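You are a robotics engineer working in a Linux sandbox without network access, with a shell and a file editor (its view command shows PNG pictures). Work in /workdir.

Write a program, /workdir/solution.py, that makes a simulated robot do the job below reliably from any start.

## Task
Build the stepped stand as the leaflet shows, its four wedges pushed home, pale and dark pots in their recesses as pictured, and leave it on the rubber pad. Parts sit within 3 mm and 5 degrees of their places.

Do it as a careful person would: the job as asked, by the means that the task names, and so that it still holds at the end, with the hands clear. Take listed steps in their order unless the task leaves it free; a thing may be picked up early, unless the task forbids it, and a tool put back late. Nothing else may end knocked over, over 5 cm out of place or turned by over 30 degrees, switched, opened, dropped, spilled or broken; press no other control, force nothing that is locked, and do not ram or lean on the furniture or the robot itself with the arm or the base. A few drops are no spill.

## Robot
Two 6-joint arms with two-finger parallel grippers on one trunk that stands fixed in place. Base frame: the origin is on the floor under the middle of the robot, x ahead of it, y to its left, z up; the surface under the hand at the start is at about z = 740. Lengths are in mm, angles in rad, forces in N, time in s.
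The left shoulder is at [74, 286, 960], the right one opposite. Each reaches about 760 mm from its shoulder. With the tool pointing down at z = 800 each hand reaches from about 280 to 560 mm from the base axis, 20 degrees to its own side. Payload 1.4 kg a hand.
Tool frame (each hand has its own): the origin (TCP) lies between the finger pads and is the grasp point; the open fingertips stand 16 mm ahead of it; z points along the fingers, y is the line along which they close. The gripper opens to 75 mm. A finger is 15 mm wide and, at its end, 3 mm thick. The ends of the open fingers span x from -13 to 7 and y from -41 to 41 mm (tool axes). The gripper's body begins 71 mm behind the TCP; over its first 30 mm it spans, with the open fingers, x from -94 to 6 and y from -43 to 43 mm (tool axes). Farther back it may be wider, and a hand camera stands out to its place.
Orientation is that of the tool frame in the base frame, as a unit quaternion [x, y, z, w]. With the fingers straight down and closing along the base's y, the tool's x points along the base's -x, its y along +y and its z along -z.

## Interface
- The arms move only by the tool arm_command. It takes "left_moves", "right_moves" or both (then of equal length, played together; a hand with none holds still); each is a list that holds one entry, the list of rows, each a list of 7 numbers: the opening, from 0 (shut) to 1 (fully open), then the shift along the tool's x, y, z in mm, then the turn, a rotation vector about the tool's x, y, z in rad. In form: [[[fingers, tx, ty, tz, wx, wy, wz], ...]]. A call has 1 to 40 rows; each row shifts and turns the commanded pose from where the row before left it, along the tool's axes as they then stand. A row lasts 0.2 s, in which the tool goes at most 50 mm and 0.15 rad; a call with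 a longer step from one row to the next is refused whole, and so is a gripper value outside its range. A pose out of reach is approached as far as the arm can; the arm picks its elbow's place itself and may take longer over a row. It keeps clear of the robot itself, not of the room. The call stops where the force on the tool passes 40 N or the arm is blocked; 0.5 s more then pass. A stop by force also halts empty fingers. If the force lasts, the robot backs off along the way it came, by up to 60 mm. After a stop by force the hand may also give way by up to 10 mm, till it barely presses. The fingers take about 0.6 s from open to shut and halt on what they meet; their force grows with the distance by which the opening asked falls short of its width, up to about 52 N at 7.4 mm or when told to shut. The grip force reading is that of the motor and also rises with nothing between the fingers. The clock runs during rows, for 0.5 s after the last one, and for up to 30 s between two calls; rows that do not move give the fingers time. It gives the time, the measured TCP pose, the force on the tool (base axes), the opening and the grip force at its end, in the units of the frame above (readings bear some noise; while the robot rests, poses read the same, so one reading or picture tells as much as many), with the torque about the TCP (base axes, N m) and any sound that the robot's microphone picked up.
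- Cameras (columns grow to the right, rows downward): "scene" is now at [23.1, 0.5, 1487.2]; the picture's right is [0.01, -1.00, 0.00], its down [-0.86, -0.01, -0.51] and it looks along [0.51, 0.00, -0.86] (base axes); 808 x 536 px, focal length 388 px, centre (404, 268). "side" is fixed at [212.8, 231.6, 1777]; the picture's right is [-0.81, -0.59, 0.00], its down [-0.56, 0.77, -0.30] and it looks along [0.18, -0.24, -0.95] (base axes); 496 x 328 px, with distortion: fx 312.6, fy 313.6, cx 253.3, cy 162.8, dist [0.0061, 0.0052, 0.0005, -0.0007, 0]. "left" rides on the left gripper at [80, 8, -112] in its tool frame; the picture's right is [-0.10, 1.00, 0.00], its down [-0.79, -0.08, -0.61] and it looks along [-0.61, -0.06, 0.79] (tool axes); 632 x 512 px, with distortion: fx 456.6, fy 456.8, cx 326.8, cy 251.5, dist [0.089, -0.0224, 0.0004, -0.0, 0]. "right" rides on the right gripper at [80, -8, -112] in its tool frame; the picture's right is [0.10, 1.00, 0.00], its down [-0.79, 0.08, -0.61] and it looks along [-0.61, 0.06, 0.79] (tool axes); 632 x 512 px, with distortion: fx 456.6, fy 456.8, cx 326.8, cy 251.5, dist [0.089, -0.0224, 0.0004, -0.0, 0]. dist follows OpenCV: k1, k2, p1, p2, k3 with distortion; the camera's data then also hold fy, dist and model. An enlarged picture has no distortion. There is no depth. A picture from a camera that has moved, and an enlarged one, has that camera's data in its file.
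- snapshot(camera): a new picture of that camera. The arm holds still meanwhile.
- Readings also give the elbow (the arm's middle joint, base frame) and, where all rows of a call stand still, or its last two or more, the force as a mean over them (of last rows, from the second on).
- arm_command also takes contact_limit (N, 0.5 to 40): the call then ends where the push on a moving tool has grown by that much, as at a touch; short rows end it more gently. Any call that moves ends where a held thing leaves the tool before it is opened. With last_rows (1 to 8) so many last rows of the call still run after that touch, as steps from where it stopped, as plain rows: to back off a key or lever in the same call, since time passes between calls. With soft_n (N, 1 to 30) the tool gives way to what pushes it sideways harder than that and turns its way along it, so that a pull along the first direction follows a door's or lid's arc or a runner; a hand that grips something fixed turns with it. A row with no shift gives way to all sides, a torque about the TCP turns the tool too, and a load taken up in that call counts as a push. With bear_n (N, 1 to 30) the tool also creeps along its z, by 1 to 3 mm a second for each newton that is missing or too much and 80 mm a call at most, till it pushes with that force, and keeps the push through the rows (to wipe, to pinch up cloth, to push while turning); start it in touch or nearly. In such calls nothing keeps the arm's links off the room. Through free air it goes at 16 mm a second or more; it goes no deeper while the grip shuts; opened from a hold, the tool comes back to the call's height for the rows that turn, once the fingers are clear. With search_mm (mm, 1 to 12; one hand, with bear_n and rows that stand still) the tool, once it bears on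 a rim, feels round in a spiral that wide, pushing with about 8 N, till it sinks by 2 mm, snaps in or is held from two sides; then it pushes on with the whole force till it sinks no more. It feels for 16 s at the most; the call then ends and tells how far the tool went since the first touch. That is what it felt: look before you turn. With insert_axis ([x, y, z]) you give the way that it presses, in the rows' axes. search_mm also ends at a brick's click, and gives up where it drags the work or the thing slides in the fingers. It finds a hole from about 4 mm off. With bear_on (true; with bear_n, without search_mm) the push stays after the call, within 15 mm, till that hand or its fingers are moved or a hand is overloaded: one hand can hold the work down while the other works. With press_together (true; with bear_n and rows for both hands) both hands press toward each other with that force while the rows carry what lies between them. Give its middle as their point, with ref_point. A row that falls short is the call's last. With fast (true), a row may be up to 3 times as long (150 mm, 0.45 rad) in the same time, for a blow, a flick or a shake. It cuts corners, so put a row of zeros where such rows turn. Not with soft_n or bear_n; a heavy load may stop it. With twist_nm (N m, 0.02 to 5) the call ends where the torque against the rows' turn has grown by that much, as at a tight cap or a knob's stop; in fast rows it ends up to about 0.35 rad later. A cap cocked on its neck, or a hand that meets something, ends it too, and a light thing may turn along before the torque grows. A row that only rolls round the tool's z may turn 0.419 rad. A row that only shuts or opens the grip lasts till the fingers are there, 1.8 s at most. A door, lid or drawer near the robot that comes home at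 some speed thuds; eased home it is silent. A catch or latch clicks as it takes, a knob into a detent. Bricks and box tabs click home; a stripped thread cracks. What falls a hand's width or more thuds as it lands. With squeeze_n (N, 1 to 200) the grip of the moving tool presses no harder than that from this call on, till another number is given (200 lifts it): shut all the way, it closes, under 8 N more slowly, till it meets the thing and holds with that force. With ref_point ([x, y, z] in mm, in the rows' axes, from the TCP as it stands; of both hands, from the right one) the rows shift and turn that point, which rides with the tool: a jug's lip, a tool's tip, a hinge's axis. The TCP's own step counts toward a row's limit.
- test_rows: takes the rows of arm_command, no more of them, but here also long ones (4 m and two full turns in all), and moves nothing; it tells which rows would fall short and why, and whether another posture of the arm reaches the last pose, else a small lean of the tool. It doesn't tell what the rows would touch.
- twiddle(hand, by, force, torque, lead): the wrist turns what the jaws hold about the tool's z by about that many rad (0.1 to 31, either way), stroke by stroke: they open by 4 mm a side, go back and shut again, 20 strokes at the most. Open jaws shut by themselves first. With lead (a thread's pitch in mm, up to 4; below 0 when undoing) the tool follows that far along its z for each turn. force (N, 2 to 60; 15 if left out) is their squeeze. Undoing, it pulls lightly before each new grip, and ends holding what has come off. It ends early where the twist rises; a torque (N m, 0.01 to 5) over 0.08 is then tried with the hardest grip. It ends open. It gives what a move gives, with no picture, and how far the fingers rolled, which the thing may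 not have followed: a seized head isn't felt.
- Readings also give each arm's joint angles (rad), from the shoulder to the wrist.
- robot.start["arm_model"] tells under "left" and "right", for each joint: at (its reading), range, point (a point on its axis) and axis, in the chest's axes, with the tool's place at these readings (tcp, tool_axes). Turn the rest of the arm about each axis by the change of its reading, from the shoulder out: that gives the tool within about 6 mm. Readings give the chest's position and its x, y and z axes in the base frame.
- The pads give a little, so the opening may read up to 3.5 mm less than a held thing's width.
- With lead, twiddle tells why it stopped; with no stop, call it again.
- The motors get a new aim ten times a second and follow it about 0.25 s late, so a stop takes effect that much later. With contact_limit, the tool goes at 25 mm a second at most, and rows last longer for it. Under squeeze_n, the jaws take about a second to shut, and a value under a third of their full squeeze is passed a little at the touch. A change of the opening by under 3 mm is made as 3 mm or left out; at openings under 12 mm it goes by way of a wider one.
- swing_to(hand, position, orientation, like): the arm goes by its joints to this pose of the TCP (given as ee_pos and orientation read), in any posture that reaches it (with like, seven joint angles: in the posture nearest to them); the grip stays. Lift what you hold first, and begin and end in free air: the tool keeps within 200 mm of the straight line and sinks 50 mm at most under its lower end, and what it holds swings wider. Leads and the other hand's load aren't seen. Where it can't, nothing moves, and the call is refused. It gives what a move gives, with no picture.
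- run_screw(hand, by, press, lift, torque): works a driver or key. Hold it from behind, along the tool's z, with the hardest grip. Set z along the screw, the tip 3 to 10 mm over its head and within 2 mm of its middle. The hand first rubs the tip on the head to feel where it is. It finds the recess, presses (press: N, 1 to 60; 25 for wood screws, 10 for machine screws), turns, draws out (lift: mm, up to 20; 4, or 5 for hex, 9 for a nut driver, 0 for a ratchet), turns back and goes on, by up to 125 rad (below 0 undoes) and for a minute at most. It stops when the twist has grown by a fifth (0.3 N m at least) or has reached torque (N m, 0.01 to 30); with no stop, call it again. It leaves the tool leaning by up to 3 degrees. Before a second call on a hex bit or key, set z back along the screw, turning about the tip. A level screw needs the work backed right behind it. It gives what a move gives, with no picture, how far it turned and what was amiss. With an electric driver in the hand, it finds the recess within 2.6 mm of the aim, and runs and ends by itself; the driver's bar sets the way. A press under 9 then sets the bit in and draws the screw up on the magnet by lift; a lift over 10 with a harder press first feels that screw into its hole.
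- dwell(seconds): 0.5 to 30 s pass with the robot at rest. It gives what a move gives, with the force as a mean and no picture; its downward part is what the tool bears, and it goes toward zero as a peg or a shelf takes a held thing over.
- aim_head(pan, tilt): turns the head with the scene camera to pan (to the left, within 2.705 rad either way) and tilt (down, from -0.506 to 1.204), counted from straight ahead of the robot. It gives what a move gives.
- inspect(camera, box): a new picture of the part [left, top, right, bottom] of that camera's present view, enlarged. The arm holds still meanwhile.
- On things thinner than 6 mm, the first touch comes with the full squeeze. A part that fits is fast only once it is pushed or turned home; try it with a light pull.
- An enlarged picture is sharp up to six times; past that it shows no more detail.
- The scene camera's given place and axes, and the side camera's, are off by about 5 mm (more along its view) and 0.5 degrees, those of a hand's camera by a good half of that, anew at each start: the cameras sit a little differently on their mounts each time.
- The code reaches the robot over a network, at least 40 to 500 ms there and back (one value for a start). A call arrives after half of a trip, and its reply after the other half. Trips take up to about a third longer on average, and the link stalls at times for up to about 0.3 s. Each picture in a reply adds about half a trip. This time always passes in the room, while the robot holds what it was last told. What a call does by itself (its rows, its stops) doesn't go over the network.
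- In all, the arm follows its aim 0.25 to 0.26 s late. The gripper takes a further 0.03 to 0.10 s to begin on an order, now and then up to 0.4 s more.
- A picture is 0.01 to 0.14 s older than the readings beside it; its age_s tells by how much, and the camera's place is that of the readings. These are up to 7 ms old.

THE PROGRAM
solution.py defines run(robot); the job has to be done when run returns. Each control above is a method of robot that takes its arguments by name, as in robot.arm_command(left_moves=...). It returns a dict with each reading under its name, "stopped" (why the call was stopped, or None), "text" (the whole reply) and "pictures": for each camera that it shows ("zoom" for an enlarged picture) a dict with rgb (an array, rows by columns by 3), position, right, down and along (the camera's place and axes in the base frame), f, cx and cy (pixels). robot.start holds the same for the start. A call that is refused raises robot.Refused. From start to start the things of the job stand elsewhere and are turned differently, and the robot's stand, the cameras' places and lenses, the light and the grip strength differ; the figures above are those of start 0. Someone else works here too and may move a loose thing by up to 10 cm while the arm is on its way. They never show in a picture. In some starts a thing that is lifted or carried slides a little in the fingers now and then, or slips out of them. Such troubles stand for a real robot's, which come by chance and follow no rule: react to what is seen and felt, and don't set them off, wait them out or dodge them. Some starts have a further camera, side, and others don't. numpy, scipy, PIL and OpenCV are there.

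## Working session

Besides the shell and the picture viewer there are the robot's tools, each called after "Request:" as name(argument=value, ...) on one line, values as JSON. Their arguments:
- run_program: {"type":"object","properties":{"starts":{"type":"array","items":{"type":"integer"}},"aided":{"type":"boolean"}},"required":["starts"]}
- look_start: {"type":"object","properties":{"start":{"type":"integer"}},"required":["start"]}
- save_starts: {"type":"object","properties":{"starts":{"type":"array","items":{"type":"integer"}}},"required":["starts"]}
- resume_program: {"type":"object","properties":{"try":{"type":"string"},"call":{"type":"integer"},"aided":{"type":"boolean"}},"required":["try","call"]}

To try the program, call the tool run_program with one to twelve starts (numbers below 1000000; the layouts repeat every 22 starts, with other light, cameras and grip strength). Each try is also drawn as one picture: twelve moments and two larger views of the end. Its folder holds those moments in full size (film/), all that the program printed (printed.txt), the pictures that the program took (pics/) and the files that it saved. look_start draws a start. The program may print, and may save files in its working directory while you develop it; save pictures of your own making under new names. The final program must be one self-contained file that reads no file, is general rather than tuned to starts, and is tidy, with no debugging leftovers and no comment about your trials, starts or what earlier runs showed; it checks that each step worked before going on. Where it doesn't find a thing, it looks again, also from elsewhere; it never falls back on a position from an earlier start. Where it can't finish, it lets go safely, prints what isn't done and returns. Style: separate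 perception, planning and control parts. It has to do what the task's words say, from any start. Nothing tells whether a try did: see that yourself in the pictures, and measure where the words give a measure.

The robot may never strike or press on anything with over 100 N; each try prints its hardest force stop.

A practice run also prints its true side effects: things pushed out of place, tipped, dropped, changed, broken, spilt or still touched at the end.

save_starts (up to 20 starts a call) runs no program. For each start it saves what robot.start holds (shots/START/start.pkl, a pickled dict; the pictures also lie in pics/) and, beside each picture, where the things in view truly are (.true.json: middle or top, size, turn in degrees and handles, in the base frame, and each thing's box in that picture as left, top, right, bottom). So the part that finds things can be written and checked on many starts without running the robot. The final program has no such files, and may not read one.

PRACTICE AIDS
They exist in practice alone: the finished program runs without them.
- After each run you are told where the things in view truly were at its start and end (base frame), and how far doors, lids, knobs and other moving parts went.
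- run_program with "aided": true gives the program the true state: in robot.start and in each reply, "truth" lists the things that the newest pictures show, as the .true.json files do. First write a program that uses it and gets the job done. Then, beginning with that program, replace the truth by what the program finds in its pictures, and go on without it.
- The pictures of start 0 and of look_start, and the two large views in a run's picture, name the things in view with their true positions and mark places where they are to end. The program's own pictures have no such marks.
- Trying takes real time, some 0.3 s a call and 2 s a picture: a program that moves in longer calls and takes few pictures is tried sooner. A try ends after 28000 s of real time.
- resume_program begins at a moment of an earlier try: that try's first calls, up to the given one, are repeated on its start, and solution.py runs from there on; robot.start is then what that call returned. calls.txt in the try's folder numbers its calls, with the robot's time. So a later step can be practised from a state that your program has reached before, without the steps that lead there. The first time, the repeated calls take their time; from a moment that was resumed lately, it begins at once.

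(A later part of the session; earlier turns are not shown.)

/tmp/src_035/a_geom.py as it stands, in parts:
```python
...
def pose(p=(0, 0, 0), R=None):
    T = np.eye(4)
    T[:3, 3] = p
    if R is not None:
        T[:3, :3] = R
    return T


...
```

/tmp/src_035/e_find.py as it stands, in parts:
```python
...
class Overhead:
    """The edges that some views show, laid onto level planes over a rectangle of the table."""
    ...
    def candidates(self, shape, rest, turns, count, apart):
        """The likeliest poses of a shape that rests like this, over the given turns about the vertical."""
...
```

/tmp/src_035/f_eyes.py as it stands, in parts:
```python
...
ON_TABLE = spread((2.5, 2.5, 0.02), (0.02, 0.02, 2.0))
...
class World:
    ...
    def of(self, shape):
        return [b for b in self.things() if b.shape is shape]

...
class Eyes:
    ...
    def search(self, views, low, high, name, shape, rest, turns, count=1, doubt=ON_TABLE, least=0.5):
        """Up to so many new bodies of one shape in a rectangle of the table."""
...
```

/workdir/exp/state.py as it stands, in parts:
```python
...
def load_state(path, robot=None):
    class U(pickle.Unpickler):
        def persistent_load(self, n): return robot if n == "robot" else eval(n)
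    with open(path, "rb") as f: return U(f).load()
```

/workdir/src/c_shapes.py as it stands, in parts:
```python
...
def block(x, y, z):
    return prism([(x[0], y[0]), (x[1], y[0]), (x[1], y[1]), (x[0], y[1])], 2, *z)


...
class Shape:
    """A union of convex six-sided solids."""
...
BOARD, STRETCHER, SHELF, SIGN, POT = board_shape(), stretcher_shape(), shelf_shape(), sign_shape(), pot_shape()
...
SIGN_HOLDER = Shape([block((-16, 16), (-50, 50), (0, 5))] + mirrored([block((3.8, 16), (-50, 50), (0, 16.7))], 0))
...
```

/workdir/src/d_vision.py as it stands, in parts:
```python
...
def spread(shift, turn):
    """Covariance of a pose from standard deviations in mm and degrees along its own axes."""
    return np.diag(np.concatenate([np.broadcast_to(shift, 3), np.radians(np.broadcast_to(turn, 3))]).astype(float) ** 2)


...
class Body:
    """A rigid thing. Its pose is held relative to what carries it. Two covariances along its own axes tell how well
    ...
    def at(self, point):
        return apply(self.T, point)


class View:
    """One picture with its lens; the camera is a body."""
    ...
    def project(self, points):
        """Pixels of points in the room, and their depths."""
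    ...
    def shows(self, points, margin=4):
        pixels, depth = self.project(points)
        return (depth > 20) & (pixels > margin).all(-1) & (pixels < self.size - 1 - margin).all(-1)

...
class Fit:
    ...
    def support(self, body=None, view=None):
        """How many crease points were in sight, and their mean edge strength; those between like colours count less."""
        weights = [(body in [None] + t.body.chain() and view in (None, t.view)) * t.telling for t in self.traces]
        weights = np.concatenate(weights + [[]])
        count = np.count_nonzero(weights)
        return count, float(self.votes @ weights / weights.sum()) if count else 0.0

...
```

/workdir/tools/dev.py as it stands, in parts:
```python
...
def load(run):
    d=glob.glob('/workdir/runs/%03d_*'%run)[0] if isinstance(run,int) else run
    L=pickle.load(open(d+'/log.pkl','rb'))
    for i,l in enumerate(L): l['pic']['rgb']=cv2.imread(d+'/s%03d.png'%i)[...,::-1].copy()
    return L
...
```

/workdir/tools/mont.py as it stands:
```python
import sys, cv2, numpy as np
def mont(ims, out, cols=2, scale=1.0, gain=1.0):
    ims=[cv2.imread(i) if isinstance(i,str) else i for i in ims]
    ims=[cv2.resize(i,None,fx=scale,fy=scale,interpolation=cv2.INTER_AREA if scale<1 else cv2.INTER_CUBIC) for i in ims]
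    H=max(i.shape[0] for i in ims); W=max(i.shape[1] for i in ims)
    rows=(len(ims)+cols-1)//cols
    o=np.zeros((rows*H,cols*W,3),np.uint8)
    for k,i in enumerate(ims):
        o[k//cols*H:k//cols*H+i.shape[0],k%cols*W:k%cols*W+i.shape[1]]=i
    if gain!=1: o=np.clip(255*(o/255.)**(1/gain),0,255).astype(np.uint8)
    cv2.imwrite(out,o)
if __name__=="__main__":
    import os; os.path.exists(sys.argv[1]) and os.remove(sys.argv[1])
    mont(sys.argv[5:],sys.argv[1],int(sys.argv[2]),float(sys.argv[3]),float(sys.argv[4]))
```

```bash
cd /workdir && cat src/g_plan.py exp/debug.py exp/state.py tools/replay.py tools/notes.sh tools/resume.sh tools/build.sh
```

```text
# ---------------------------------------------------------------- planning: clearance, grasps and routes

def hand_pose(point, front, lean=0.0, tip=0.0):
    """The tool at a point, its camera behind it as seen along the level direction front. Its fingers lean to the
    front by lean and, across that, to the left by tip (degrees)."""
    front = unit(front)
    level = np.array([-front, np.cross(Z, front), -Z]).T
    return pose(point, rot(front * math.radians(tip)) @ level @ rot(Y * -math.radians(lean)))


def finger_poses(opening):
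    return [(shape, pose(Y * side * opening / 2)) for shape, side in zip(FINGERS, (1, -1))]


def separation(a, b, b_in_a, enough):
    """The distance between two shapes, or enough if it is more."""
    for solid, points in ((a, apply(b_in_a, b.outline)), (b, apply(inv(b_in_a), a.outline))):
        points = points[((points > solid.low - enough) & (points < solid.high + enough)).all(1)]
        if len(points):
            enough = min(enough, solid.distance(points).min())
    return enough


def overlap(a, b):
    return -separation(a.shape.hull, b.shape.hull, inv(a.T) @ b.T, 0.0)


class Obstacles:
    """Some bodies, as they stand now, to keep clear of."""

    def __init__(self, bodies):
        self.solids = [(b.shape, inv(b.T)) for b in bodies]
        corners = np.array([b.at(b.shape.corners) for b in bodies]).reshape(-1, 8, 3)
        self.low, self.high = corners.min(1), corners.max(1)

    def clearance(self, solids, enough):
        """The least distance from some solids (shape, pose, extra berth), or enough if it is more."""
        for shape, T, berth in solids:
            corners, reach = apply(T, shape.corners), enough + berth
            near = ((self.low < corners.max(0) + reach) & (self.high > corners.min(0) - reach)).all(1)
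            for i in np.flatnonzero(near):
                other, back = self.solids[i]
                enough = separation(other, shape.hull, back @ T, enough + berth) - berth
                if enough <= 0:
                    return enough
        return enough


class Planner:
    """Judges poses of one arm, with what it holds, against all else in the room."""

    SLACK = 0.04

    def __init__(self, arm, world, others, ignore=(), opening=None):
        self.arm = arm
        self.opening = max(arm.opening, arm.order) if opening is None else opening
        self.load = [(b.shape, inv(arm.tool.T) @ b.T) for b in world.parts if arm.tool in b.chain() and b not in ignore]
        bodies = world.things() + world.fences + [b for other in others for b in other.bodies()]
        self.obstacles = Obstacles([b for b in bodies if b not in ignore and arm.tool not in b.chain()])

    def clearance(self, T, enough):
        """How far the arm keeps from everything with the tool at this pose; below 0 if it can't be there."""
        if self.arm.slack(T) < self.SLACK:
            return -99.0
        solids = self.arm.solids(T, self.opening) + [(shape, T @ local, 0) for shape, local in self.load]
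        return self.obstacles.clearance(solids, enough)

    def ease(self, poses):
        """From 0, if the tool can't take one of the poses, to 30, if all leave ample room and joint travel."""
        slack, room = min([0.25, *map(self.arm.slack, poses)]), 5.0
        for T in poses:
            room = self.clearance(T, room) if slack >= 0.06 and room > 0.5 else 0.0
        return 60 * slack + 3 * room if room > 0.5 else 0.0

    def _passable(self, A, B, margin):
        d, w = gap(A, B)
        n = 2 + int(np.linalg.norm(d) / 12 + np.linalg.norm(w) / 0.07)
        for s in sorted(np.arange(1, n) / n, key=lambda s: abs(s - 0.5)):
            T = between(A, B, s)
            if self.clearance(T, margin(T)) < margin(T) - 0.01:
                return False
        return True

    def _waypoints(self, A, B, count):
        rng = np.random.default_rng(count)
        points = [shifted(T, Z * up) for T in (A, B) for up in (25, 50, 90, 140, 200)]
        qa, qb = self.arm.posture(A), self.arm.posture(B)
        for _ in range(count):
            s = np.clip(rng.uniform(-0.25, 1.25), 0, 1)
            R = rot(Y * -rng.uniform(0, 0.5) * (rng.random() < 0.3)) @ self.arm.kin.forward(qa + s * (qb - qa))[:3, :3]
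            p = between(A, B, s)[:3, 3] + rng.normal(0, 0.3 * count ** 0.5 * 15, 3) * (1, 1, 0) + Z * rng.uniform(0, 240)
            points.append(pose(p, R))
        return points

    def clear_above(self, T, room):
        """The nearest pose straight above that has the room, or as much of it as is to be had."""
        here = self.clearance(T, room)
        best, top = T, here
        for up in range(10, 130, 10):
            have = self.clearance(shifted(T, Z * up), room) if top < room - 0.04 * up else -99.0
            if have < min(here, 4) - 1.5:
                break
            if have - 0.04 * up > top + 1:
                best, top = shifted(T, Z * up), have - 0.04 * up
        return best

    def route(self, B, room=12.0):
        """Waypoints of a short free way from where the tool is to a pose."""
        A = self.arm.tool.T
        if self.arm.slack(B) < 0:
            raise Trouble("a place is out of reach")
        start, end = self.clear_above(A, room), self.clear_above(B, room)
        return [start] * (start is not A) + self._search(start, end, room) + [B] * (end is not B)

    def _search(self, A, B, room):
        ends = [(T[:3, 3], min(room, self.clearance(T, room)) - 1.5) for T in (A, B)]

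        def margin(T):
            return min(room, *(have + 0.12 * np.linalg.norm(T[:3, 3] - p) for p, have in ends))

        if self._passable(A, B, margin):
            return [B]
        for count in (60, 250):
            nodes = [A, B] + [T for T in self._waypoints(A, B, count) if self.clearance(T, margin(T)) >= margin(T) - 0.01]
            places, turns = np.array([T[:3, 3] for T in nodes]), np.array([T[:3, :3].ravel() for T in nodes])
            cost = 25 + cdist(places, places) + 50 * cdist(turns, turns)
            free = set()
            for _ in range(6 * count):
                distance, before = dijkstra(cost, indices=1, return_predecessors=True)
                if not np.isfinite(distance[0]):
                    break
                path = [0]
                while path[-1] != 1:
                    path.append(before[path[-1]])
                for i, j in zip(path, path[1:]):
                    if (i, j) not in free and not self._passable(nodes[i], nodes[j], margin):
                        cost[i, j] = cost[j, i] = np.inf
                        break
                    free.add((i, j))
                else:
                    return [nodes[i] for i in path[1:]]
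        if room > 6:
            return self._search(A, B, room / 2)
        raise Trouble("no free way for the %s arm" % self.arm.side)


# ======== development harness ========
import time, traceback, pickle
np.set_printoptions(precision=1, suppress=True, linewidth=200)
_log = open("log.txt", "w"); _n = dict(call=0, fit=0, t=0.0)
def LOG(*a):
    _log.write("[%d %.0fs] " % (_n["call"], _n["t"]) + " ".join(("%.2f" % v if isinstance(v, float) else str(v)) for v in a) + "\n"); _log.flush()
def P6(T): return "%s %s" % (T[:3, 3], np.degrees(rotvec(T)))
Job.note = Hands.note = lambda self, *a: LOG("NOTE", *a)
_moves, _aims, _truths = [], {}, []
_goal = {}
_play = Arm.play
def play(self, poses, **k):
    _goal[self.side] = poses[-1]
    return _play(self, poses, **k)
Arm.play = play
_send = Arm._send
def send(self, aims, **k):
    _aims[self.side] = [self.kin.inverse(T) for T in aims]
    return _send(self, aims, **k)
Arm._send = send
_replies = open("replies.pkl", "wb")
def _record(name, r):
    r = {k: v for k, v in r.items() if k != "truth"}
    r["pictures"] = {k: {a: b for a, b in p.items() if a != "rgb"} for k, p in r.get("pictures", {}).items()}
    pickle.dump((_n["call"], name, r), _replies); _replies.flush()
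_call = Rig.call
def call(self, name, **kw):
    r = _call(self, name, **kw); _n["call"] += 1; _n["t"] = r["t"]; _record(name, r)
    extra = [l for l in r["text"].split("\n") if l and not l.startswith(("t:", "left_", "right_", "chest", "head", "left joints", "right joints"))]
    if name == "arm_command":
        for a in self.arms:
            if a.side + "_moves" in kw:
                _moves.append(dict(side=a.side, q=a.q, held=a.held and a.held.name, aims=_aims.get(a.side), n=_n["call"], F=a.force, goal=a.side in _goal and a.posture(_goal[a.side]), lead=a.lead, sense=a.sense, miss=a.side in _goal and gap(a.tool.T, _goal[a.side])[0]))
                LOG(" ", a.side[0], len(kw[a.side + "_moves"][0]), "at", a.tool.T[:3, 3], "miss", (gap(a.tool.T, _goal[a.side])[0] if a.side in _goal else ""), "F", a.force, "o", a.opening, *extra)
    else: LOG(name, *extra)
    return r
Rig.call = call
_pic = Rig.picture
def picture(self, camera, box=None):
    _n["call"] += 1
    r = self.robot.snapshot(camera=camera) if box is None else self.robot.inspect(camera=camera, box=box)
    _record(camera, r); _n["truth"] = r.get("truth"); _truths.append((_n["call"], _n["t"], camera, _n["truth"], {a.side: (a.tool.T, a.held and a.held.name) for a in self.arms}))
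    return next(iter(r["pictures"].values()))
def TRUE(word):
    t = _n.get("truth") or []
    t = t.get("things", t) if isinstance(t, dict) else t
    return " ".join("%s yaw %s tilt %s z %s;" % (x.get("centre"), x.get("yaw"), x.get("tilt"), x.get("foot_top_z")) for x in t if word in x["name"]) if isinstance(t, list) else str(t)[:300]
Rig.picture = picture
def _draw(fit, view):
    im = np.clip(255 * (view.rgb[..., ::-1] / 255.) ** (1 / 1.3), 0, 255).astype(np.uint8).copy(); k = 0
    for t in fit.traces:
        v = fit.votes[k:k + len(t)]; k += len(t)
        if t.view is not view: continue
        for p, s in zip(view.project(t.body.at(t.local))[0], v):
            c = (0, 255, 0) if s > 0.5 else (0, 255, 255) if s > 0.2 else (0, 0, 255)
            cv2.circle(im, tuple(int(x) for x in np.rint(p * 16)), 14, c, -1, cv2.LINE_AA, 4)
    return im
_solve = Fit.solve
def solve(self):
    t0 = time.process_time(); _solve(self); _n["fit"] += 1; self.number = _n["fit"]
    LOG("  fit %d %.1fs" % (_n["fit"], time.process_time() - t0), " ".join("%d/%.2f" % self.support(view=v) for v in self.views[:3]), "|",
        "; ".join("%s %d/%.2f d%s %s" % (b.name, *self.support(b), d[:3], np.degrees(d[3:])) for b, d in list(zip(self.free, self.state.reshape(-1, 6)))[:4]))
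    if len(self.views) <= 3 and self.traces:
        for i, v in enumerate(self.views): cv2.imwrite("f%03d_%d.jpg" % (_n["fit"], i), _draw(self, v), [cv2.IMWRITE_JPEG_QUALITY, 88])
    return self
Fit.solve = solve
_SAVE = ('attempt',)
def _trace(cls, name):
    f = getattr(cls, name)
    def g(self, *a, **k):
        t0 = time.process_time()
        LOG(">", name, *[getattr(v, "name", getattr(v, "side", "")) for v in a])
        if cls is Job and name in _SAVE:
            save_state(self, "state_%d.pkl" % _n["call"]); LOG("STATE", a[0].__name__, *a[1:], "step", self.done)
        r = f(self, *a, **k)
        if name == "choose": LOG("  chose", r and (r.point, "lean %.0f" % np.degrees(np.arccos(-r.T[2, 2])), "merit %.1f" % r.merit), "%.1fs" % (time.process_time() - t0))
        if name == "route": LOG("  route", [np.round(T[:3, 3]).tolist() for T in r], "%.1fs" % (time.process_time() - t0))
        return r
    g.__name__ = name; setattr(cls, name, g)
for _c, _names in ((Job, [n for n, f in vars(Job).items() if callable(f) and not isinstance(f, staticmethod) and n not in ("note", "__init__", "bridge", "slacken", "loose", "steps")]), (Hands, ("choose", "take", "let_go")), (Planner, ("route",))):
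    for _m in _names: _trace(_c, _m)
_Job_init = Job.__init__
def _init(self, robot):
    _Job_init(self, robot); _n["job"] = self
Job.__init__ = _init
_run = run
def run(robot):
    try: _run(robot)
    except BaseException:
        LOG('\n'.join(l for l in traceback.format_exc().split('\n') if l.strip(' ~^') and ' in g' not in l and 'f(self, *a' not in l)); print(_n["call"], "step", _n["job"].done, traceback.format_exc().strip().split('\n')[-1][-120:])
    save_state(_n["job"], "state_%d.pkl" % _n["call"]); _n["job"].rig.picture("scene")
    for b in _n["job"].world.things(): LOG("END", b.name, P6(b.T))
    pickle.dump(_moves, open("moves.pkl", "wb")); pickle.dump(_truths, open("truths.pkl", "wb"))
    LOG("cpu %.0f" % time.process_time())
_wary = Eyes.wary_fit
def wary(self, *a):
    r = _wary(self, *a); LOG("  took", "calm" if r.number < _n["fit"] else "WIDE", r.number); return r
Eyes.wary_fit = wary


import pickle
def _known(): return {id(v): k for k, v in globals().items() if isinstance(v, Shape) or (isinstance(v, type) and v.__module__ == Job.__module__)} | {id(f): "FINGERS[%d]" % i for i, f in enumerate(FINGERS)}
def save_state(job, path):
    names = _known() | {id(job.rig.robot): "robot"}
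    class P(pickle.Pickler):
        def persistent_id(self, o): return names.get(id(o))
    with open(path, "wb") as f: P(f).dump(job)
def load_state(path, robot=None):
    class U(pickle.Unpickler):
        def persistent_load(self, n): return robot if n == "robot" else eval(n)
    with open(path, "rb") as f: return U(f).load()
"""Feeds a run's recorded replies to the present code, from one of its saved states on."""
from dev import *
import os
class End(Exception): pass
class Replay:
    def __init__(s, run, call):
        s.dir='/workdir/runs/'+run; s.log=[]
        with open(s.dir+'/replies.pkl','rb') as f:
            while f.peek(1): s.log.append(pickle.load(f))
        files=sorted((p for p in glob.glob(s.dir+'/pics/*.png') if not os.path.basename(p).startswith('000')),key=lambda p:int(os.path.basename(p).split('_')[0]))
        for (n,name,r),p in zip([l for l in s.log if l[2]['pictures']][::-1],files[::-1]): r['file']=p
        s.log=[l for l in s.log if l[0]>call]; s.n=call; s.job=None; s.until=10**6
    def next(s,name):
        while s.log and s.log[0][0]<=s.until:
            if name=='arm_command' and s.log[0][1]!=name and s.last: return s.last
            s.n,kind,r=s.log.pop(0)
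            if not r['pictures']: s.last=r
            if kind==name:
                for p in r['pictures'].values(): p['rgb']=cv2.imread(r['file'])[...,::-1].copy()
                return r
            if not r['pictures']:
                for a in s.job.rig.arms: a.take_in(r)
        raise End()
    last=None
    def arm_command(s,**k): return s.next('arm_command')
    def aim_head(s,**k): return s.next('aim_head')
    def snapshot(s,camera): return s.next(camera)
    def inspect(s,camera,box): return s.next(camera)
TRUE=lambda w:''
def replay(run,call,until=10**6,verbose=True):
    r=Replay(run,call); r.until=until; r.job=job=load_state(r.dir+'/state_%d.pkl'%call,r)
    if verbose: Job.note=Hands.note=lambda self,*a:print(r.n,*[('%.2f'%v if isinstance(v,float) else v) for v in a])
    return job
def say(fit): print('  '+' '.join('%d/%.2f'%fit.support(view=v) for v in fit.views[:3]),'|','; '.join('%s %d/%.2f d%s %s'%(b.name,*fit.support(b),d[:3],np.degrees(d[3:])) for b,d in list(zip(fit.free,fit.state.reshape(-1,6)))[:3]))
np.set_printoptions(precision=1)
#!/bin/bash
# notes.sh RUN [pattern] [width] [from step pattern]: the notes of a run's log (RUN = 037 or 037_start3)
case $1 in *start*) D=/workdir/runs/$1;; *) D=$(ls -d /workdir/runs/$1_start*);; esac
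for d in $D; do echo "== $(basename $d)"; sed -n "/${4:-.}/,\$p" $d/log.txt | grep -E "${2:-NOTE|STATE|chose|Error|Trouble|File}" | sed 's/\[[0-9.]*, -[234][0-9.]*, 765.0\] yaw [^;]*;//g; s/NOTE //; s/  */ /g; s/\[ /[/g; s/np.int64//g; s/\.0,/,/g; s/\.0\]/]/g' | cut -c1-${3:-150}; done 2>&1 | head -${N:-70}
#!/bin/sh
# resume.sh RUNDIR CALL 'python statements using job' [extra]: solution.py that goes on from a saved state
cd /workdir
cat > /tmp/resume.py <<F

def _run(robot):
    job = _n["job"] = load_state("/workdir/runs/$1/state_$2.pkl", robot); _n["call"] = $2
    for arm in job.rig.arms: arm.take_in(robot.start)
    $3
F
tools/build.sh dev $4 /tmp/resume.py
#!/bin/sh
# build.sh [dev [extra files]] : solution.py from src (with the development harness if "dev")
cd /workdir
if [ "$1" = dev ]; then shift; cat src/*.py exp/state.py exp/debug.py "$@" > solution.py; else cat src/*.py > solution.py; fi
python3 -m py_compile solution.py && rm -rf __pycache__
```

```bash
cd /workdir && cat tools/dev.py tools/score.py; ls runs | tail -30; ls runs/037_start2 runs/037_start2/pics | grep -v '^f[0-9]' | head -80 | tr '\n' ' '
```

```text
import glob, pickle, time, json, sys
for _f in sorted(glob.glob('/workdir/src/*.py')): exec(compile(open(_f).read(), _f, 'exec'))
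from mont import mont
np.set_printoptions(precision=2, suppress=True, linewidth=200)
def camT(p):
    R=np.array([p['right'],p['down'],p['along']]).T
    u,_,vt=np.linalg.svd(R); return pose(p['position'],u@vt)
def load(run):
    d=glob.glob('/workdir/runs/%03d_*'%run)[0] if isinstance(run,int) else run
    L=pickle.load(open(d+'/log.pkl','rb'))
    for i,l in enumerate(L): l['pic']['rgb']=cv2.imread(d+'/s%03d.png'%i)[...,::-1].copy()
    return L
def draw(fit, view, scale=1.0, gain=1.3):
    im=np.clip(255*(view.rgb[...,::-1]/255.)**(1/gain),0,255).astype(np.uint8)
    im=cv2.resize(im,None,fx=scale,fy=scale,interpolation=cv2.INTER_CUBIC); k=0
    for t in fit.traces:
        v=fit.votes[k:k+len(t)]; k+=len(t)
        if t.view is not view: continue
        for p,s in zip(view.project(t.body.at(t.local))[0],v):
            c=(0,255,0) if s>0.5 else (0,255,255) if s>0.2 else (0,0,255)
            cv2.circle(im,tuple(np.rint(((p+.5)*scale-.5)*16).astype(int)),16,c,-1,cv2.LINE_AA,4)
    return im
def show(b):
    T=b.T; return '%s %s %s'%(b.name,np.round(T[:3,3],2),np.round(np.degrees(rotvec(T)),2))
exec(open('/workdir/exp/state.py').read())
def P6(T): return '%s %s' % (T[:3, 3], np.degrees(rotvec(T)))
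"""score.py RUNPREFIX: where the parts truly ended, in the frame of the two boards"""
import pickle,sys,glob,numpy as np
np.set_printoptions(precision=1,suppress=True,linewidth=200)
for d in sorted(glob.glob('/workdir/runs/%s*'%sys.argv[1])):
    try: tr=pickle.load(open(d+'/truths.pkl','rb'))[-1][3]
    except Exception: continue
    tr=tr.get('things',tr) if isinstance(tr,dict) else tr or []
    of=lambda w:[x for x in tr if w in x['name']]
    B=sorted((np.array(x['centre']) for x in of('board')),key=lambda c:c[1])
    if len(B)<2: continue
    y=(B[1]-B[0])*(1,1,0); span=np.linalg.norm(y); y/=span; R=np.array([np.cross(y,(0,0,1)),y,(0,0,1)]); o=(B[0]+B[1])/2*(1,1,0)+(0,0,744)
    goals={'stretcher':[(x,0,27.6) for x in (-64.5,59.5)],'wedge':[(x,s*100,35.5) for x in (-64.5,59.5) for s in (1,-1)],'shelf':[(x,0,z+5) for x,z in zip((-74.5,-12.5,49.5),(58,90,122))],'sign':[(93,0,183-10+22.6)],'pot':[(x,s*40,z+33.5) for x,z in zip((-74.5,-12.5,49.5),(58,90,122)) for s in (1,-1)]}
    out=[]
    for w,G in goals.items():
        e=[]
        for x in of(w):
            if 'holder' in x['name']: continue
            p=R@(np.array(x['centre'])-o); g=min(G,key=lambda g:np.linalg.norm(p-g))
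            e.append('far' if np.linalg.norm(p-g)>20 else '%.0f,%.0f,%.1f'%tuple(p-g) if w=='wedge' or np.linalg.norm(p-g)>2 else '.')
        out.append(w[:3]+' '+' '.join(e))
    print(d.split('/')[-1],'span %.0f'%span,' | '.join(out))
020_start6
021_start6
022_start6
023_start6
024_start6
025_start6
026_start6
027_start6
028_start6
029_start6
030_start6
031_start6
032_start6
033_start6
034_start6
035_start0
035_start13
035_start3
035_start5
036_start5
037_start0
037_start1
037_start10
037_start13
037_start2
037_start3
037_start4
037_start7
037_start8
037_start9
runs/037_start2: calls.txt film film.png log.txt moves.pkl pics printed.txt solution.py state_0.pkl state_30.pkl truths.pkl  runs/037_start2/pics: 000_left.json 000_left.png 000_right.json 000_right.png 000_scene.json 000_scene.png 000_side.json 000_side.png 007_scene.json 007_scene.png 010_left.json 010_left.png 013_left.json 013_left.png 015_left.json 015_left.png 020_right.json 020_right.png 022_right.json 022_right.png 024_right.json 024_right.png 028_scene.json 028_scene.png 029_zoom.json 029_zoom.png 030_zoom.json 030_zoom.png 031_zoom.json 031_zoom.png 032_zoom.json 032_zoom.png 033_zoom.json 033_zoom.png 034_zoom.json 034_zoom.png 035_scene.json 035_scene.png 
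```

```bash
cd /workdir && cat > tools/sg1.py <<'E'
from dev import *
ims=[]
for s in (0,1,2,7,8,9,10,13):
    d='/workdir/runs/037_start%d'%s
    st=sorted(glob.glob(d+'/state_*.pkl'),key=lambda p:int(p.split('_')[-1][:-4]))[1]
    job=load_state(st)
    pad=job.world.pad
    best=None
    for f in sorted(glob.glob(d+'/pics/03[0-5]_zoom.json')+glob.glob(d+'/pics/029_zoom.json')):
        p=json.load(open(f)); p['rgb']=cv2.imread(f[:-4]+'png')[...,::-1].copy()
        v=View(p,job.eyes.head)
        pts=pad.at(block((150,200),(-115,115),(0,50)))
        c=v.shows(pts).sum()
        if best is None or c>best[0]: best=(c,v,f)
    c,v,f=best
    px=v.project(pad.at(block((120,230),(-135,135),(0,50))))[0]
    lo=np.maximum(px.min(0),0).astype(int); hi=px.max(0).astype(int)
    im=v.rgb[lo[1]:hi[1],lo[0]:hi[0],::-1]
    print(s,c,f[-13:],im.shape)
    im=cv2.resize(im,(480,200)); ims.append(im)
cv2.imwrite('/tmp/m.png',np.vstack([np.hstack(ims[i:i+2]) for i in range(0,8,2)]))
E
cd tools && python3 sg1.py 2>&1 | tail -10
```

```text
0 8 035_zoom.json (255, 603, 3)
1 8 035_zoom.json (273, 547, 3)
2 8 033_zoom.json (272, 547, 3)
7 8 033_zoom.json (259, 591, 3)
8 8 033_zoom.json (250, 598, 3)
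9 8 035_zoom.json (277, 539, 3)
10 8 034_zoom.json (266, 562, 3)
13 8 035_zoom.json (303, 508, 3)
```

View /tmp/m.png

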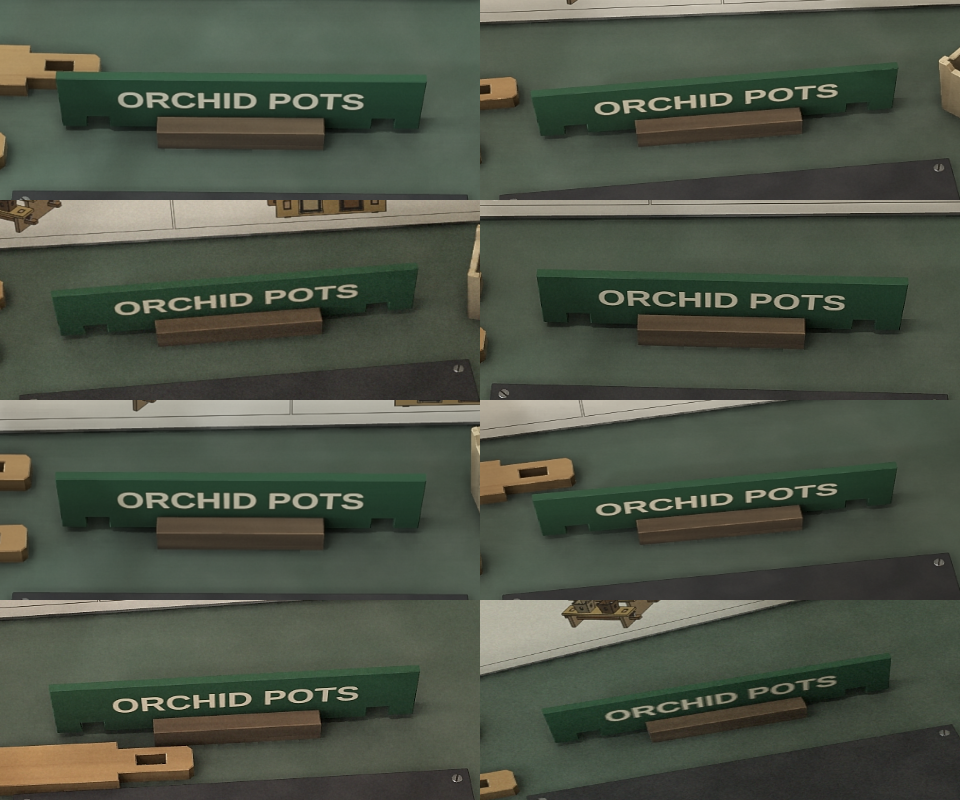

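```bash
cd /workdir && cat > tools/sg2.py <<'E'
from dev import *
def survey_views(d,job):
    vs=[]
    fs=sorted(glob.glob(d+'/pics/0[0-3]*_zoom.json')+glob.glob(d+'/pics/0[0-3]*_scene.json'))
    fs=[f for f in fs if int(f.split('/')[-1][:3])>20]
    for f in fs[:7]:
        p=json.load(open(f)); p['rgb']=cv2.imread(f[:-4]+'png')[...,::-1].copy(); vs.append(View(p,job.eyes.head))
    return vs
def truth(d,word):
    for t in pickle.load(open(d+'/truths.pkl','rb')):
        tr=t[3]; tr=tr.get('things',tr) if isinstance(tr,dict) else tr or []
        for x in tr:
            if word in x['name'] and 'holder' not in x['name']: return x
if __name__=='__main__':
  SIGN.tint=-2
  RIB=Shape([block((-16,-3.8),(-50,50),(0,16.7))])
  for s in (0,1,2,3,4,7,8,9,10,13):
    d='/workdir/runs/037_start%d'%s
    st=sorted(glob.glob(d+'/state_*.pkl'),key=lambda p:int(p.split('_')[-1][:-4]))[1]
    job=load_state(st); w=job.world; eyes=job.eyes
    w.parts=[b for b in w.parts if b.shape is not SIGN]; w.fixtures=[b for b in w.fixtures if b.shape is not SIGN_HOLDER]
    vs=survey_views(d,job); c=w.pad.T[:2,3]
    low,high=c+(-170,-450),c+(340,450)
    cand=Overhead(vs,low,high).candidates(RIB,pose(Z*740),np.radians(range(-20,21,2)),5,15)
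    print(s,'pots',len(w.of(POT)),[(round(a,2),np.round(T[:2,3]-c).astype(int).tolist()) for a,T in cand[:4]])
    cand=Overhead(vs,c+(130,-200),c+(300,200)).candidates(RIB,pose(Z*740),np.radians(range(-20,21,2)),3,15)
    for a,T in cand:
        h=Body('h',SIGN_HOLDER,T,doubt=ON_TABLE); sg=Body('sign',SIGN,pose(Z*5),h,spread((0.4,4,0.05),(0.05,1,0.3)))
        fit=eyes.fit(vs,[h,sg],[h,sg]); t=truth(d,'sign')
        print('    %.2f'%a,'%d/%.2f'%fit.support(h),'%d/%.2f'%fit.support(sg),np.round(sg.T[:2,3]-t['centre'][:2],1),np.round(sg.local[:2,3],1))
E
cd tools && python3 sg2.py 2>&1 | tail -40
```

```text
0 pots 6 [(0.9, [176, 0]), (0.84, [144, -328]), (0.77, [290, -31]), (0.77, [290, -49])]
Traceback (most recent call last):
  File "/workdir/tools/sg2.py", line 30, in <module>
    print('    %.2f'%a,'%d/%.2f'%fit.support(h),'%d/%.2f'%fit.support(sg),np.round(sg.T[:2,3]-t['centre'][:2],1),np.round(sg.local[:2,3],1))
                                                                                              ~^^^^^^^^^^
TypeError: 'NoneType' object is not subscriptable
```

```bash
cd /workdir && python3 - <<'E'
import pickle
T=pickle.load(open('runs/037_start0/truths.pkl','rb'))
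tr=T[-1][3]
print(type(tr)); tr=tr.get('things',tr) if isinstance(tr,dict) else tr
print(sorted(set(x['name'] for x in tr)))
tr=T[8][3]; print(sorted(set(x['name'] for x in tr)))
print([x for x in tr if 'ORCH' in x['name'].upper() or 'name' in x['name'] or 'plate' in x['name']][:1])
E
```

```text
<class 'list'>
['dark little pot', 'pale little pot', 'step shelf', 'stepped side board', 'tenoned stretcher', 'wedge']
['dark little pot', 'pale little pot', 'rubber pad', 'step shelf', 'stepped side board', 'tenoned stretcher', 'wedge']
[]
```

```bash
cd /workdir && python3 - <<'E'
import pickle,glob,json,collections
c=collections.Counter()
for f in glob.glob('shots/*/pics/*.true.json')+glob.glob('shots/*/*.true.json'):
    t=json.load(open(f)); t=t.get('things',t) if isinstance(t,dict) else t
    for x in t: c[x['name']]+=1
print(c)
T=pickle.load(open('runs/037_start13/truths.pkl','rb'))
print(collections.Counter(x['name'] for t in T for x in (t[3] or [])))
E
sed -i 's/np.round(sg.T\[:2,3\]-t\[.centre.\]\[:2\],1)/np.round(apply(inv(w.pad.T),sg.T[:3,3])[:2],1)/' tools/sg2.py; cd tools; python3 sg2.py 2>&1 | tail -40
```

```text
Counter({'wedge': 300, 'step shelf': 240, 'pale little pot': 180, 'stepped side board': 160, 'tenoned stretcher': 160, 'dark little pot': 160, 'rubber pad': 80})
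Counter({'wedge': 1132, 'step shelf': 849, 'stepped side board': 566, 'tenoned stretcher': 566, 'pale little pot': 566, 'dark little pot': 566, 'rubber pad': 283})
0 pots 6 [(0.9, [176, 0]), (0.84, [144, -328]), (0.77, [290, -31]), (0.77, [290, -49])]
    0.89 406/0.89 224/0.88 [175.8   0.1] [0.2 0. ]
    0.77 415/0.25 234/0.19 [286.1 -35.4] [-0.5 -3.6]
    0.77 451/0.25 254/0.20 [286.2 -55.9] [-0.4 -4.2]
1 pots 5 [(0.87, [176, 0]), (0.83, [188, 242]), (0.79, [187, 260]), (0.77, [187, 274])]
    0.88 460/0.89 266/0.89 [175.9   0. ] [0.3 0. ]
    0.76 490/0.27 288/0.27 [ 275.6 -102.1] [-1.3 -1.9]
    0.76 490/0.22 302/0.22 [ 274.7 -124. ] [-1.5 -3.5]
2 pots 6 [(0.85, [175, 1]), (0.84, [188, 244]), (0.83, [187, 268]), (0.83, [187, 284])]
    0.86 452/0.85 262/0.87 [175.9  -0. ] [0.3 0. ]
    0.78 438/0.20 276/0.18 [258.4 -78.1] [-0.7  6.3]
    0.78 455/0.24 260/0.20 [258.  -58.1] [-0.4  3.3]
3 pots 6 [(0.86, [175, -1]), (0.78, [306, -103]), (0.78, [307, -78]), (0.75, [307, -61])]
    0.86 690/0.92 421/0.91 [175.7  -0.1] [ 0.3 -0. ]
    0.69 690/0.83 421/0.89 [175.7  -0.1] [ 0.4 10.5]
    0.69 710/0.52 414/0.46 [175.5  20.1] [0.1 1.7]
4 pots 6 [(0.89, [176, 0]), (0.79, [144, -328]), (0.79, [190, 282]), (0.77, [280, -10])]
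    0.88 411/0.88 229/0.89 [175.9   0.1] [ 0.2 -0.1]
    0.78 394/0.24 213/0.18 [275.9 -14.7] [-0.3 -3.2]
    0.77 423/0.24 241/0.19 [276.3 -35.7] [-0.2 -4. ]
7 pots 5 [(0.91, [176, 0]), (0.83, [182, 260]), (0.83, [182, 241]), (0.83, [182, 274])]
    0.90 411/0.90 229/0.90 [175.9   0.1] [ 0.3 -0. ]
    0.77 411/0.79 229/0.88 [175.8   0. ] [ 0.3 12.8]
    0.77 447/0.28 262/0.23 [272.4 -62.1] [-0.2 -8.1]
8 pots 6 [(0.88, [177, 0]), (0.83, [144, -328]), (0.78, [265, -129]), (0.76, [264, -112])]
    0.87 412/0.89 230/0.87 [175.9   0.1] [ 0.2 -0. ]
    0.78 389/0.28 223/0.21 [ 260.9 -135.4] [-0.1 -5.6]
    0.76 395/0.24 218/0.16 [ 260.4 -120.3] [-0.1 -3.8]
9 pots 6 [(0.86, [175, 2]), (0.77, [290, -37]), (0.77, [289, -16]), (0.76, [288, -1])]
    0.87 461/0.88 274/0.88 [175.8   0. ] [ 0.3 -0. ]
    0.77 441/0.28 265/0.25 [287.1 -34.7] [0.1 5.6]
    0.77 390/0.22 212/0.16 [285.5 -13.3] [0.  3.7]
10 pots 6 [(0.89, [176, 1]), (0.82, [164, 22]), (0.77, [290, -23]), (0.75, [290, -5])]
    0.90 416/0.89 245/0.87 [175.9  -0. ] [ 0.3 -0. ]
    0.83 411/0.51 254/0.42 [175.7  28.8] [0.2 7.3]
    0.77 423/0.29 239/0.26 [286.5 -30.9] [-0.2 -4.7]
13 pots 6 [(0.88, [175, 0]), (0.84, [118, 226]), (0.84, [118, 256]), (0.84, [118, 280])]
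    0.90 628/0.89 381/0.88 [175.8  -0.1] [ 0.3 -0.1]
    0.74 630/0.81 384/0.87 [175.8  -0.1] [0.3 6.6]
    0.71 647/0.53 371/0.44 [175.9  15. ] [0.4 0.1]
```

```bash
cd /workdir && cat > tools/innov.py <<'E'
import re,sys,glob,numpy as np
np.set_printoptions(precision=1,suppress=True,linewidth=200)
for d in sorted(glob.glob('/workdir/runs/%s*'%sys.argv[1])):
    fits={}; out=[]; step=0
    for l in open(d+'/log.txt'):
        m=re.search(r'step (\d+)',l)
        if m and 'STATE' in l: step=int(m[1])
        m=re.search(r'fit (\d+) \S+ (\d+)/(\S+).*\| hand \S+ d\[(.*?)\] \[(.*?)\]',l)
        if m: fits[int(m[1])]=(float(m[3]),np.array(m[4].split(),float),np.array(m[5].split(),float))
        m=re.search(r'took (\w+) (\d+)',l)
        if m and int(m[2]) in fits and step>1: out.append((step,m[1],*fits[int(m[2])]))
    if not out: continue
    D=np.array([np.linalg.norm(o[3]) for o in out]); W=np.array([np.linalg.norm(o[4]) for o in out]); S=np.array([o[2] for o in out])
    print(d[-10:],len(out),'wide',sum(o[1]=='WIDE' for o in out),'d 50/90/max',np.percentile(D,(50,90,100)),'w',np.percentile(W,(50,90,100)),'S 0/10/50 %.2f %.2f %.2f'%tuple(np.percentile(S,(0,10,50))),'| big:',' '.join('%d:%.1f'%(o[0],x) for o,x in zip(out,D) if x>3)[:150])
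E
python3 tools/innov.py 037
```

```text
037_start0 121 wide 8 d 50/90/max [0.9 1.6 3.1] w [0.2 0.5 0.8] S 0/10/50 0.55 0.71 0.79 | big: 5:3.1
037_start1 53 wide 1 d 50/90/max [0.9 3.6 4.3] w [0.1 0.4 1. ] S 0/10/50 0.37 0.62 0.78 | big: 4:3.7 5:3.3 5:3.8 9:4.3 9:4.1 9:3.9 9:4.3
37_start13 169 wide 4 d 50/90/max [0.7 1.7 3.5] w [0.1 0.4 0.7] S 0/10/50 0.69 0.74 0.82 | big: 11:3.5
037_start3 43 wide 3 d 50/90/max [0.9 2.  4.9] w [0.1 0.3 1.2] S 0/10/50 0.19 0.72 0.82 | big: 4:4.9
037_start4 46 wide 1 d 50/90/max [0.9 1.9 2.8] w [0.1 0.3 0.9] S 0/10/50 0.72 0.77 0.83 | big: 
```

```bash
cd /workdir && grep -E "\| camera" runs/037_start{1,4,0}/log.txt | cut -c6-120; awk '/STATE/{print $0} /took/{split($0,a," "); n=a[length(a)]; if (n in f) print f[n]} /fit .*\| hand/{f[$4]=$0}' runs/037_start1/log.txt | sed 's/  */ /g; s/\[ /[/g' | cut -c1-100 | head -64
```

```text
037_start1/log.txt:[13 22s]   fit 2 0.0s 234/0.93 | camera 0/0.00 d[-0.4  1.7  3.3] [ 0.5 -0.2  0.1]
037_start1/log.txt:[13 22s]   fit 3 0.0s 233/0.87 | camera 0/0.00 d[0.  0.5 0.1] [ 0.3 -0.  -0.1]
037_start1/log.txt:[13 22s]   fit 4 0.0s 184/0.86 | camera 0/0.00 d[-0.1  0.2 -0. ] [ 0.1  0.  -0.1]
037_start1/log.txt:[21 34s]   fit 5 0.0s 234/0.93 | camera 0/0.00 d[-0.6  4.8 -0.9] [ 0.2 -0.1 -0.1]
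037_start1/log.txt:[21 34s]   fit 6 0.0s 233/0.87 | camera 0/0.00 d[0.5 0.5 0.1] [ 0.2 -0.2  0.1]
037_start1/log.txt:[21 34s]   fit 7 0.0s 212/0.87 | camera 0/0.00 d[-0.2  0.2 -0. ] [0.1 0.1 0. ]
037_start4/log.txt:[13 18s]   fit 2 0.0s 233/0.93 | camera 0/0.00 d[ 2.7  3.1 -6.7] [ 0.1 -0.1  0.2]
037_start4/log.txt:[13 18s]   fit 3 0.0s 231/0.88 | camera 0/0.00 d[ 0.   0.4 -0. ] [ 0.2 -0.  -0.1]
037_start4/log.txt:[13 18s]   fit 4 0.0s 212/0.85 | camera 0/0.00 d[-0.6  0.1  0. ] [ 0.1  0.2 -0.2]
037_start4/log.txt:[21 28s]   fit 5 0.0s 234/0.95 | camera 0/0.00 d[ 5.6  0.9 -3.7] [ 0.1  0.2 -0.1]
037_start4/log.txt:[21 28s]   fit 6 0.0s 232/0.87 | camera 0/0.00 d[ 0.4  0.4 -0. ] [ 0.2 -0.1  0.1]
037_start4/log.txt:[21 28s]   fit 7 0.0s 214/0.77 | camera 0/0.00 d[-0.1  0.1  0.1] [0.1 0.1 0. ]
037_start0/log.txt:[13 22s]   fit 2 0.0s 234/0.94 | camera 0/0.00 d[ 0.6 -0.9 -3. ] [ 0.3 -0.   0.2]
037_start0/log.txt:[13 22s]   fit 3 0.0s 233/0.87 | camera 0/0.00 d[-0.5  0.5 -0.2] [ 0.3  0.1 -0.1]
037_start0/log.txt:[13 22s]   fit 4 0.0s 211/0.85 | camera 0/0.00 d[ 0.2  0.2 -0. ] [ 0.1 -0.1 -0. ]
037_start0/log.txt:[21 33s]   fit 5 0.0s 233/0.90 | camera 0/0.00 d[-5.7 -2.7  3.1] [ 0.1 -0.  -0.5]
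037_start0/log.txt:[21 33s]   fit 6 0.0s 230/0.86 | camera 0/0.00 d[ 0.1  0.4 -0.1] [ 0.3 -0.   0.1]
037_start0/log.txt:[21 33s]   fit 7 0.0s 213/0.79 | camera 0/0.00 d[ 0.3  0.2 -0. ] [ 0.1 -0.1  0.1]
[0 0s] STATE survey step 0
[30 40s] STATE warm_up step 1
[32 59s] fit 27 0.3s 761/0.76 | hand 0/0.00 d[-3. 3.5 -1.1] [-1.7 1.2 2.9]
[34 65s] fit 29 0.1s 388/0.78 | hand 0/0.00 d[1.7 -0.2 -0.3] [1.1 -0.3 -0.3]
[37 74s] fit 31 0.1s 559/0.78 | hand 0/0.00 d[-0.7 0.4 -4.8] [-0.9 -2.6 0.7]
[39 77s] fit 33 0.1s 421/0.81 | hand 0/0.00 d[0.2 -1. 1. ] [0.2 -0. -0.3]
[39 77s] STATE first_board step 2
[41 80s] fit 35 0.1s 379/0.76 | hand 0/0.00 d[1. 0.9 -0.5] [-0.1 -0.1 0. ]; board 105/0.79 d[0.4 0.2
[43 82s] fit 37 0.1s 333/0.78 | hand 0/0.00 d[-0.1 0. 0.2] [-0. -0. 0.1]; board 81/0.74 d[-0.5 0.1 -
[48 89s] fit 39 0.1s 349/0.78 | hand 89/0.73 d[1. 0.2 0.1] [0. 0.1 -0. ]; board 89/0.73 d[-1.1 -0.2 
[51 93s] fit 41 0.3s 467/0.73 730/0.84 | hand 288/0.76 d[-0. -0.4 0.7] [0.1 0.1 -0.2]; board 288/0.7
[54 99s] STATE stretcher 59.50 step 3
[56 107s] fit 43 0.1s 555/0.76 | hand 0/0.00 d[-0.7 -1.6 0.9] [0.5 -0.1 -0.2]; stretcher 135/0.85 d[
[58 110s] fit 45 0.1s 491/0.79 | hand 0/0.00 d[-0.4 -0.3 0.2] [0. -0.1 0.1]; stretcher 147/0.88 d[0.
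[66 120s] fit 47 0.2s 562/0.74 | hand 141/0.89 d[0.7 -0.7 0.2] [0.3 0. -0.1]; stretcher 141/0.89 d[0
[69 126s] fit 49 0.4s 319/0.81 887/0.84 | hand 371/0.93 d[2. 1.3 -0.9] [-0.3 0.3 -0.1]; stretcher 37
[74 134s] fit 51 0.4s 323/0.82 881/0.82 | hand 362/0.92 d[0.6 0.6 -0.3] [-0.1 -0. -0.1]; stretcher 3
[77 138s] fit 53 0.3s 327/0.82 865/0.83 | hand 359/0.93 d[0.5 0. 0.1] [-0. 0. 0.]; stretcher 359/0.9
[80 142s] fit 55 0.3s 321/0.83 863/0.83 | hand 356/0.93 d[0. -0.3 0.2] [0.1 -0. 0. ]; stretcher 356/
[83 146s] fit 57 0.3s 319/0.82 865/0.84 | hand 354/0.93 d[0. 0.1 0. ] [-0. -0. -0.1]; stretcher 354/
[94 164s] fit 59 0.3s 301/0.78 816/0.83 | hand 301/0.91 d[0.2 -0.3 0.3] [-0. 0. -0.]; stretcher 301/
[97 168s] fit 61 0.3s 285/0.78 782/0.84 | hand 269/0.90 d[0.4 0.6 -0.3] [-0. 0. -0.1]; stretcher 269
[100 172s] fit 63 0.3s 286/0.78 781/0.83 | hand 269/0.90 d[0. -0.1 0.3] [-0. 0.1 0. ]; stretcher 269
[103 178s] STATE stretcher -64.50 step 4
[105 183s] fit 65 0.1s 292/0.69 | hand 0/0.00 d[-0.2 -3.5 1.1] [0.4 0.1 0. ]; stretcher 130/0.93 d[-
[110 190s] fit 67 0.1s 291/0.77 | hand 0/0.00 d[0.6 -1. -0.2] [0.2 0. -0.1]; stretcher 147/0.94 d[-0
[117 200s] fit 69 0.1s 301/0.67 | hand 145/0.87 d[0.3 -0.8 -0.4] [-0. 0.1 0.1]; stretcher 145/0.87 d
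[120 209s] fit 72 0.4s 345/0.86 739/0.85 | hand 394/0.93 d[-0.9 0.9 0.1] [-0.5 0.1 0.3]; stretcher 3
[127 219s] fit 73 0.4s 282/0.86 722/0.83 | hand 348/0.92 d[-0.1 0.5 0.1] [0. -0.2 0.1]; stretcher 34
[130 223s] fit 75 0.3s 290/0.87 727/0.83 | hand 350/0.93 d[0.5 1.4 -0.6] [-0.2 -0. -0.1]; stretcher 
[133 227s] fit 77 0.4s 289/0.86 727/0.83 | hand 343/0.93 d[0.2 0.3 -0. ] [-0.1 -0. -0. ]; stretcher 
[138 234s] fit 79 0.4s 286/0.86 715/0.81 | hand 354/0.93 d[-0.2 -0.3 0.2] [0. -0.1 0. ]; stretcher 3
[142 240s] fit 81 0.4s 295/0.83 724/0.80 | hand 351/0.92 d[-0.5 -0.3 0.2] [-0. -0.1 0.1]; stretcher 
[145 244s] fit 83 0.4s 281/0.84 732/0.80 | hand 345/0.93 d[0.1 0.1 0.2] [0.1 0. 0. ]; stretcher 345/
[150 251s] fit 85 0.4s 287/0.84 720/0.81 | hand 354/0.92 d[-0.4 -0.3 0.2] [0. -0.1 0.1]; stretcher 3
[154 256s] fit 87 0.4s 305/0.84 718/0.83 | hand 361/0.93 d[-0.4 0.6 -0.1] [-0.1 -0.1 0.1]; stretcher
[157 260s] fit 89 0.4s 287/0.86 725/0.82 | hand 352/0.93 d[-0. -0.1 0.1] [0. 0. 0.]; stretcher 352/0
[160 264s] fit 91 0.4s 309/0.85 722/0.82 | hand 368/0.93 d[0.8 0.8 -0.5] [-0.1 0. -0.1]; stretcher 3
[163 268s] fit 93 0.4s 305/0.85 731/0.82 | hand 361/0.93 d[0.1 0.2 -0.1] [-0. -0. -0.]; stretcher 36
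[172 283s] fit 95 0.4s 273/0.85 698/0.83 | hand 311/0.91 d[-0.2 0.2 0.1] [0. -0. 0.1]; stretcher 311
[175 287s] fit 97 0.3s 222/0.86 652/0.83 | hand 265/0.92 d[-0.1 0.3 0.1] [0. -0. 0.1]; stretcher 265
[178 291s] fit 99 0.3s 235/0.84 658/0.84 | hand 265/0.91 d[0.1 1.2 -0.7] [-0.1 -0.1 -0.1]; stretcher
[181 297s] STATE second_board step 5
[187 310s] fit 101 0.2s 502/0.69 | hand 0/0.00 d[1.3 2.5 -1.7] [0.4 -0.6 -0.1]; board 60/0.83 d[-0.6
[189 313s] fit 103 0.2s 556/0.71 | hand 0/0.00 d[-0.2 0.9 0.6] [0.2 -0.1 0. ]; board 142/0.75 d[-0.5
[197 324s] fit 105 0.2s 535/0.69 | hand 65/0.75 d[1. 1.1 0.3] [0.2 -0.3 -0. ]; board 65/0.75 d[-0.2 
[200 338s] fit 107 0.4s 355/0.57 1059/0.77 | hand 186/0.63 d[-1. -2. 3.1] [0.1 1. 0.2]; board 186/0.
[208 351s] STATE thread_on step 6
[210 356s] fit 109 0.1s 325/0.68 | hand 0/0.00 d[-0.8 0.4 -1.3] [-0.1 0.1 0.1]; board 61/0.59 d[-0.7
[212 359s] fit 111 0.1s 574/0.64 | hand 0/0.00 d[-0.1 -0.3 -1. ] [-0.1 0.1 0.2]; board 82/0.63 d[-0.
[220 372s] fit 113 0.1s 286/0.68 | hand 0/0.00 d[-2.2 0.1 1.4] [-0.1 0.4 0.1]; board 116/0.73 d[-0.3
[222 375s] fit 115 0.1s 391/0.61 | hand 0/0.00 d[-1.4 -0.5 -0.3] [-0.1 0.4 -0. ]; board 68/0.77 d[-1
[231 387s] fit 117 0.4s 589/0.75 942/0.85 | hand 925/0.87 d[0.3 0.3 -0.1] [0. -0. -0.]; board 925/0.
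[234 391s] fit 119 0.4s 587/0.74 1000/0.87 | hand 953/0.88 d[0.3 -0. 0.1] [-0.1 0.1 0.1]; board 953/
[238 397s] fit 121 0.4s 347/0.71 1128/0.90 | hand 283/0.82 d[2.1 0.1 -0.3] [-0.1 -0.2 0.1]; board 87
[244 404s] fit 123 0.4s 385/0.71 1138/0.90 | hand 277/0.81 d[0.8 0.2 0. ] [-0.1 -0. 0. ]; board 863/
[247 408s] fit 125 0.4s 368/0.72 1119/0.90 | hand 262/0.81 d[-0.1 -0.2 -0. ] [-0. -0.1 0. ]; board 8
[250 417s] fit 127 0.4s 320/0.72 1109/0.89 | hand 109/0.78 d[0.7 0.5 0.1] [0.1 -0. 0.1]; board 754/0
[250 417s] STATE close_frame step 7
[255 428s] fit 129 0.4s 416/0.78 868/0.86 | hand 93/0.68 d[1.1 0.9 0.9] [0. -0.1 0. ]; board 679/0.8
[258 431s] fit 131 0.3s 415/0.80 879/0.86 | hand 110/0.73 d[-0.5 0. -0. ] [-0. -0.1 0. ]; board 677/
[268 450s] STATE find_wedges step 8
[272 450s] STATE wedge -1 0 step 9
[275 461s] fit 150 0.2s 537/0.37 | hand 0/0.00 d[-2.1 3.7 -0.1] [-0.3 0.2 -0.1]; wedge 61/0.76 d[-0.
```

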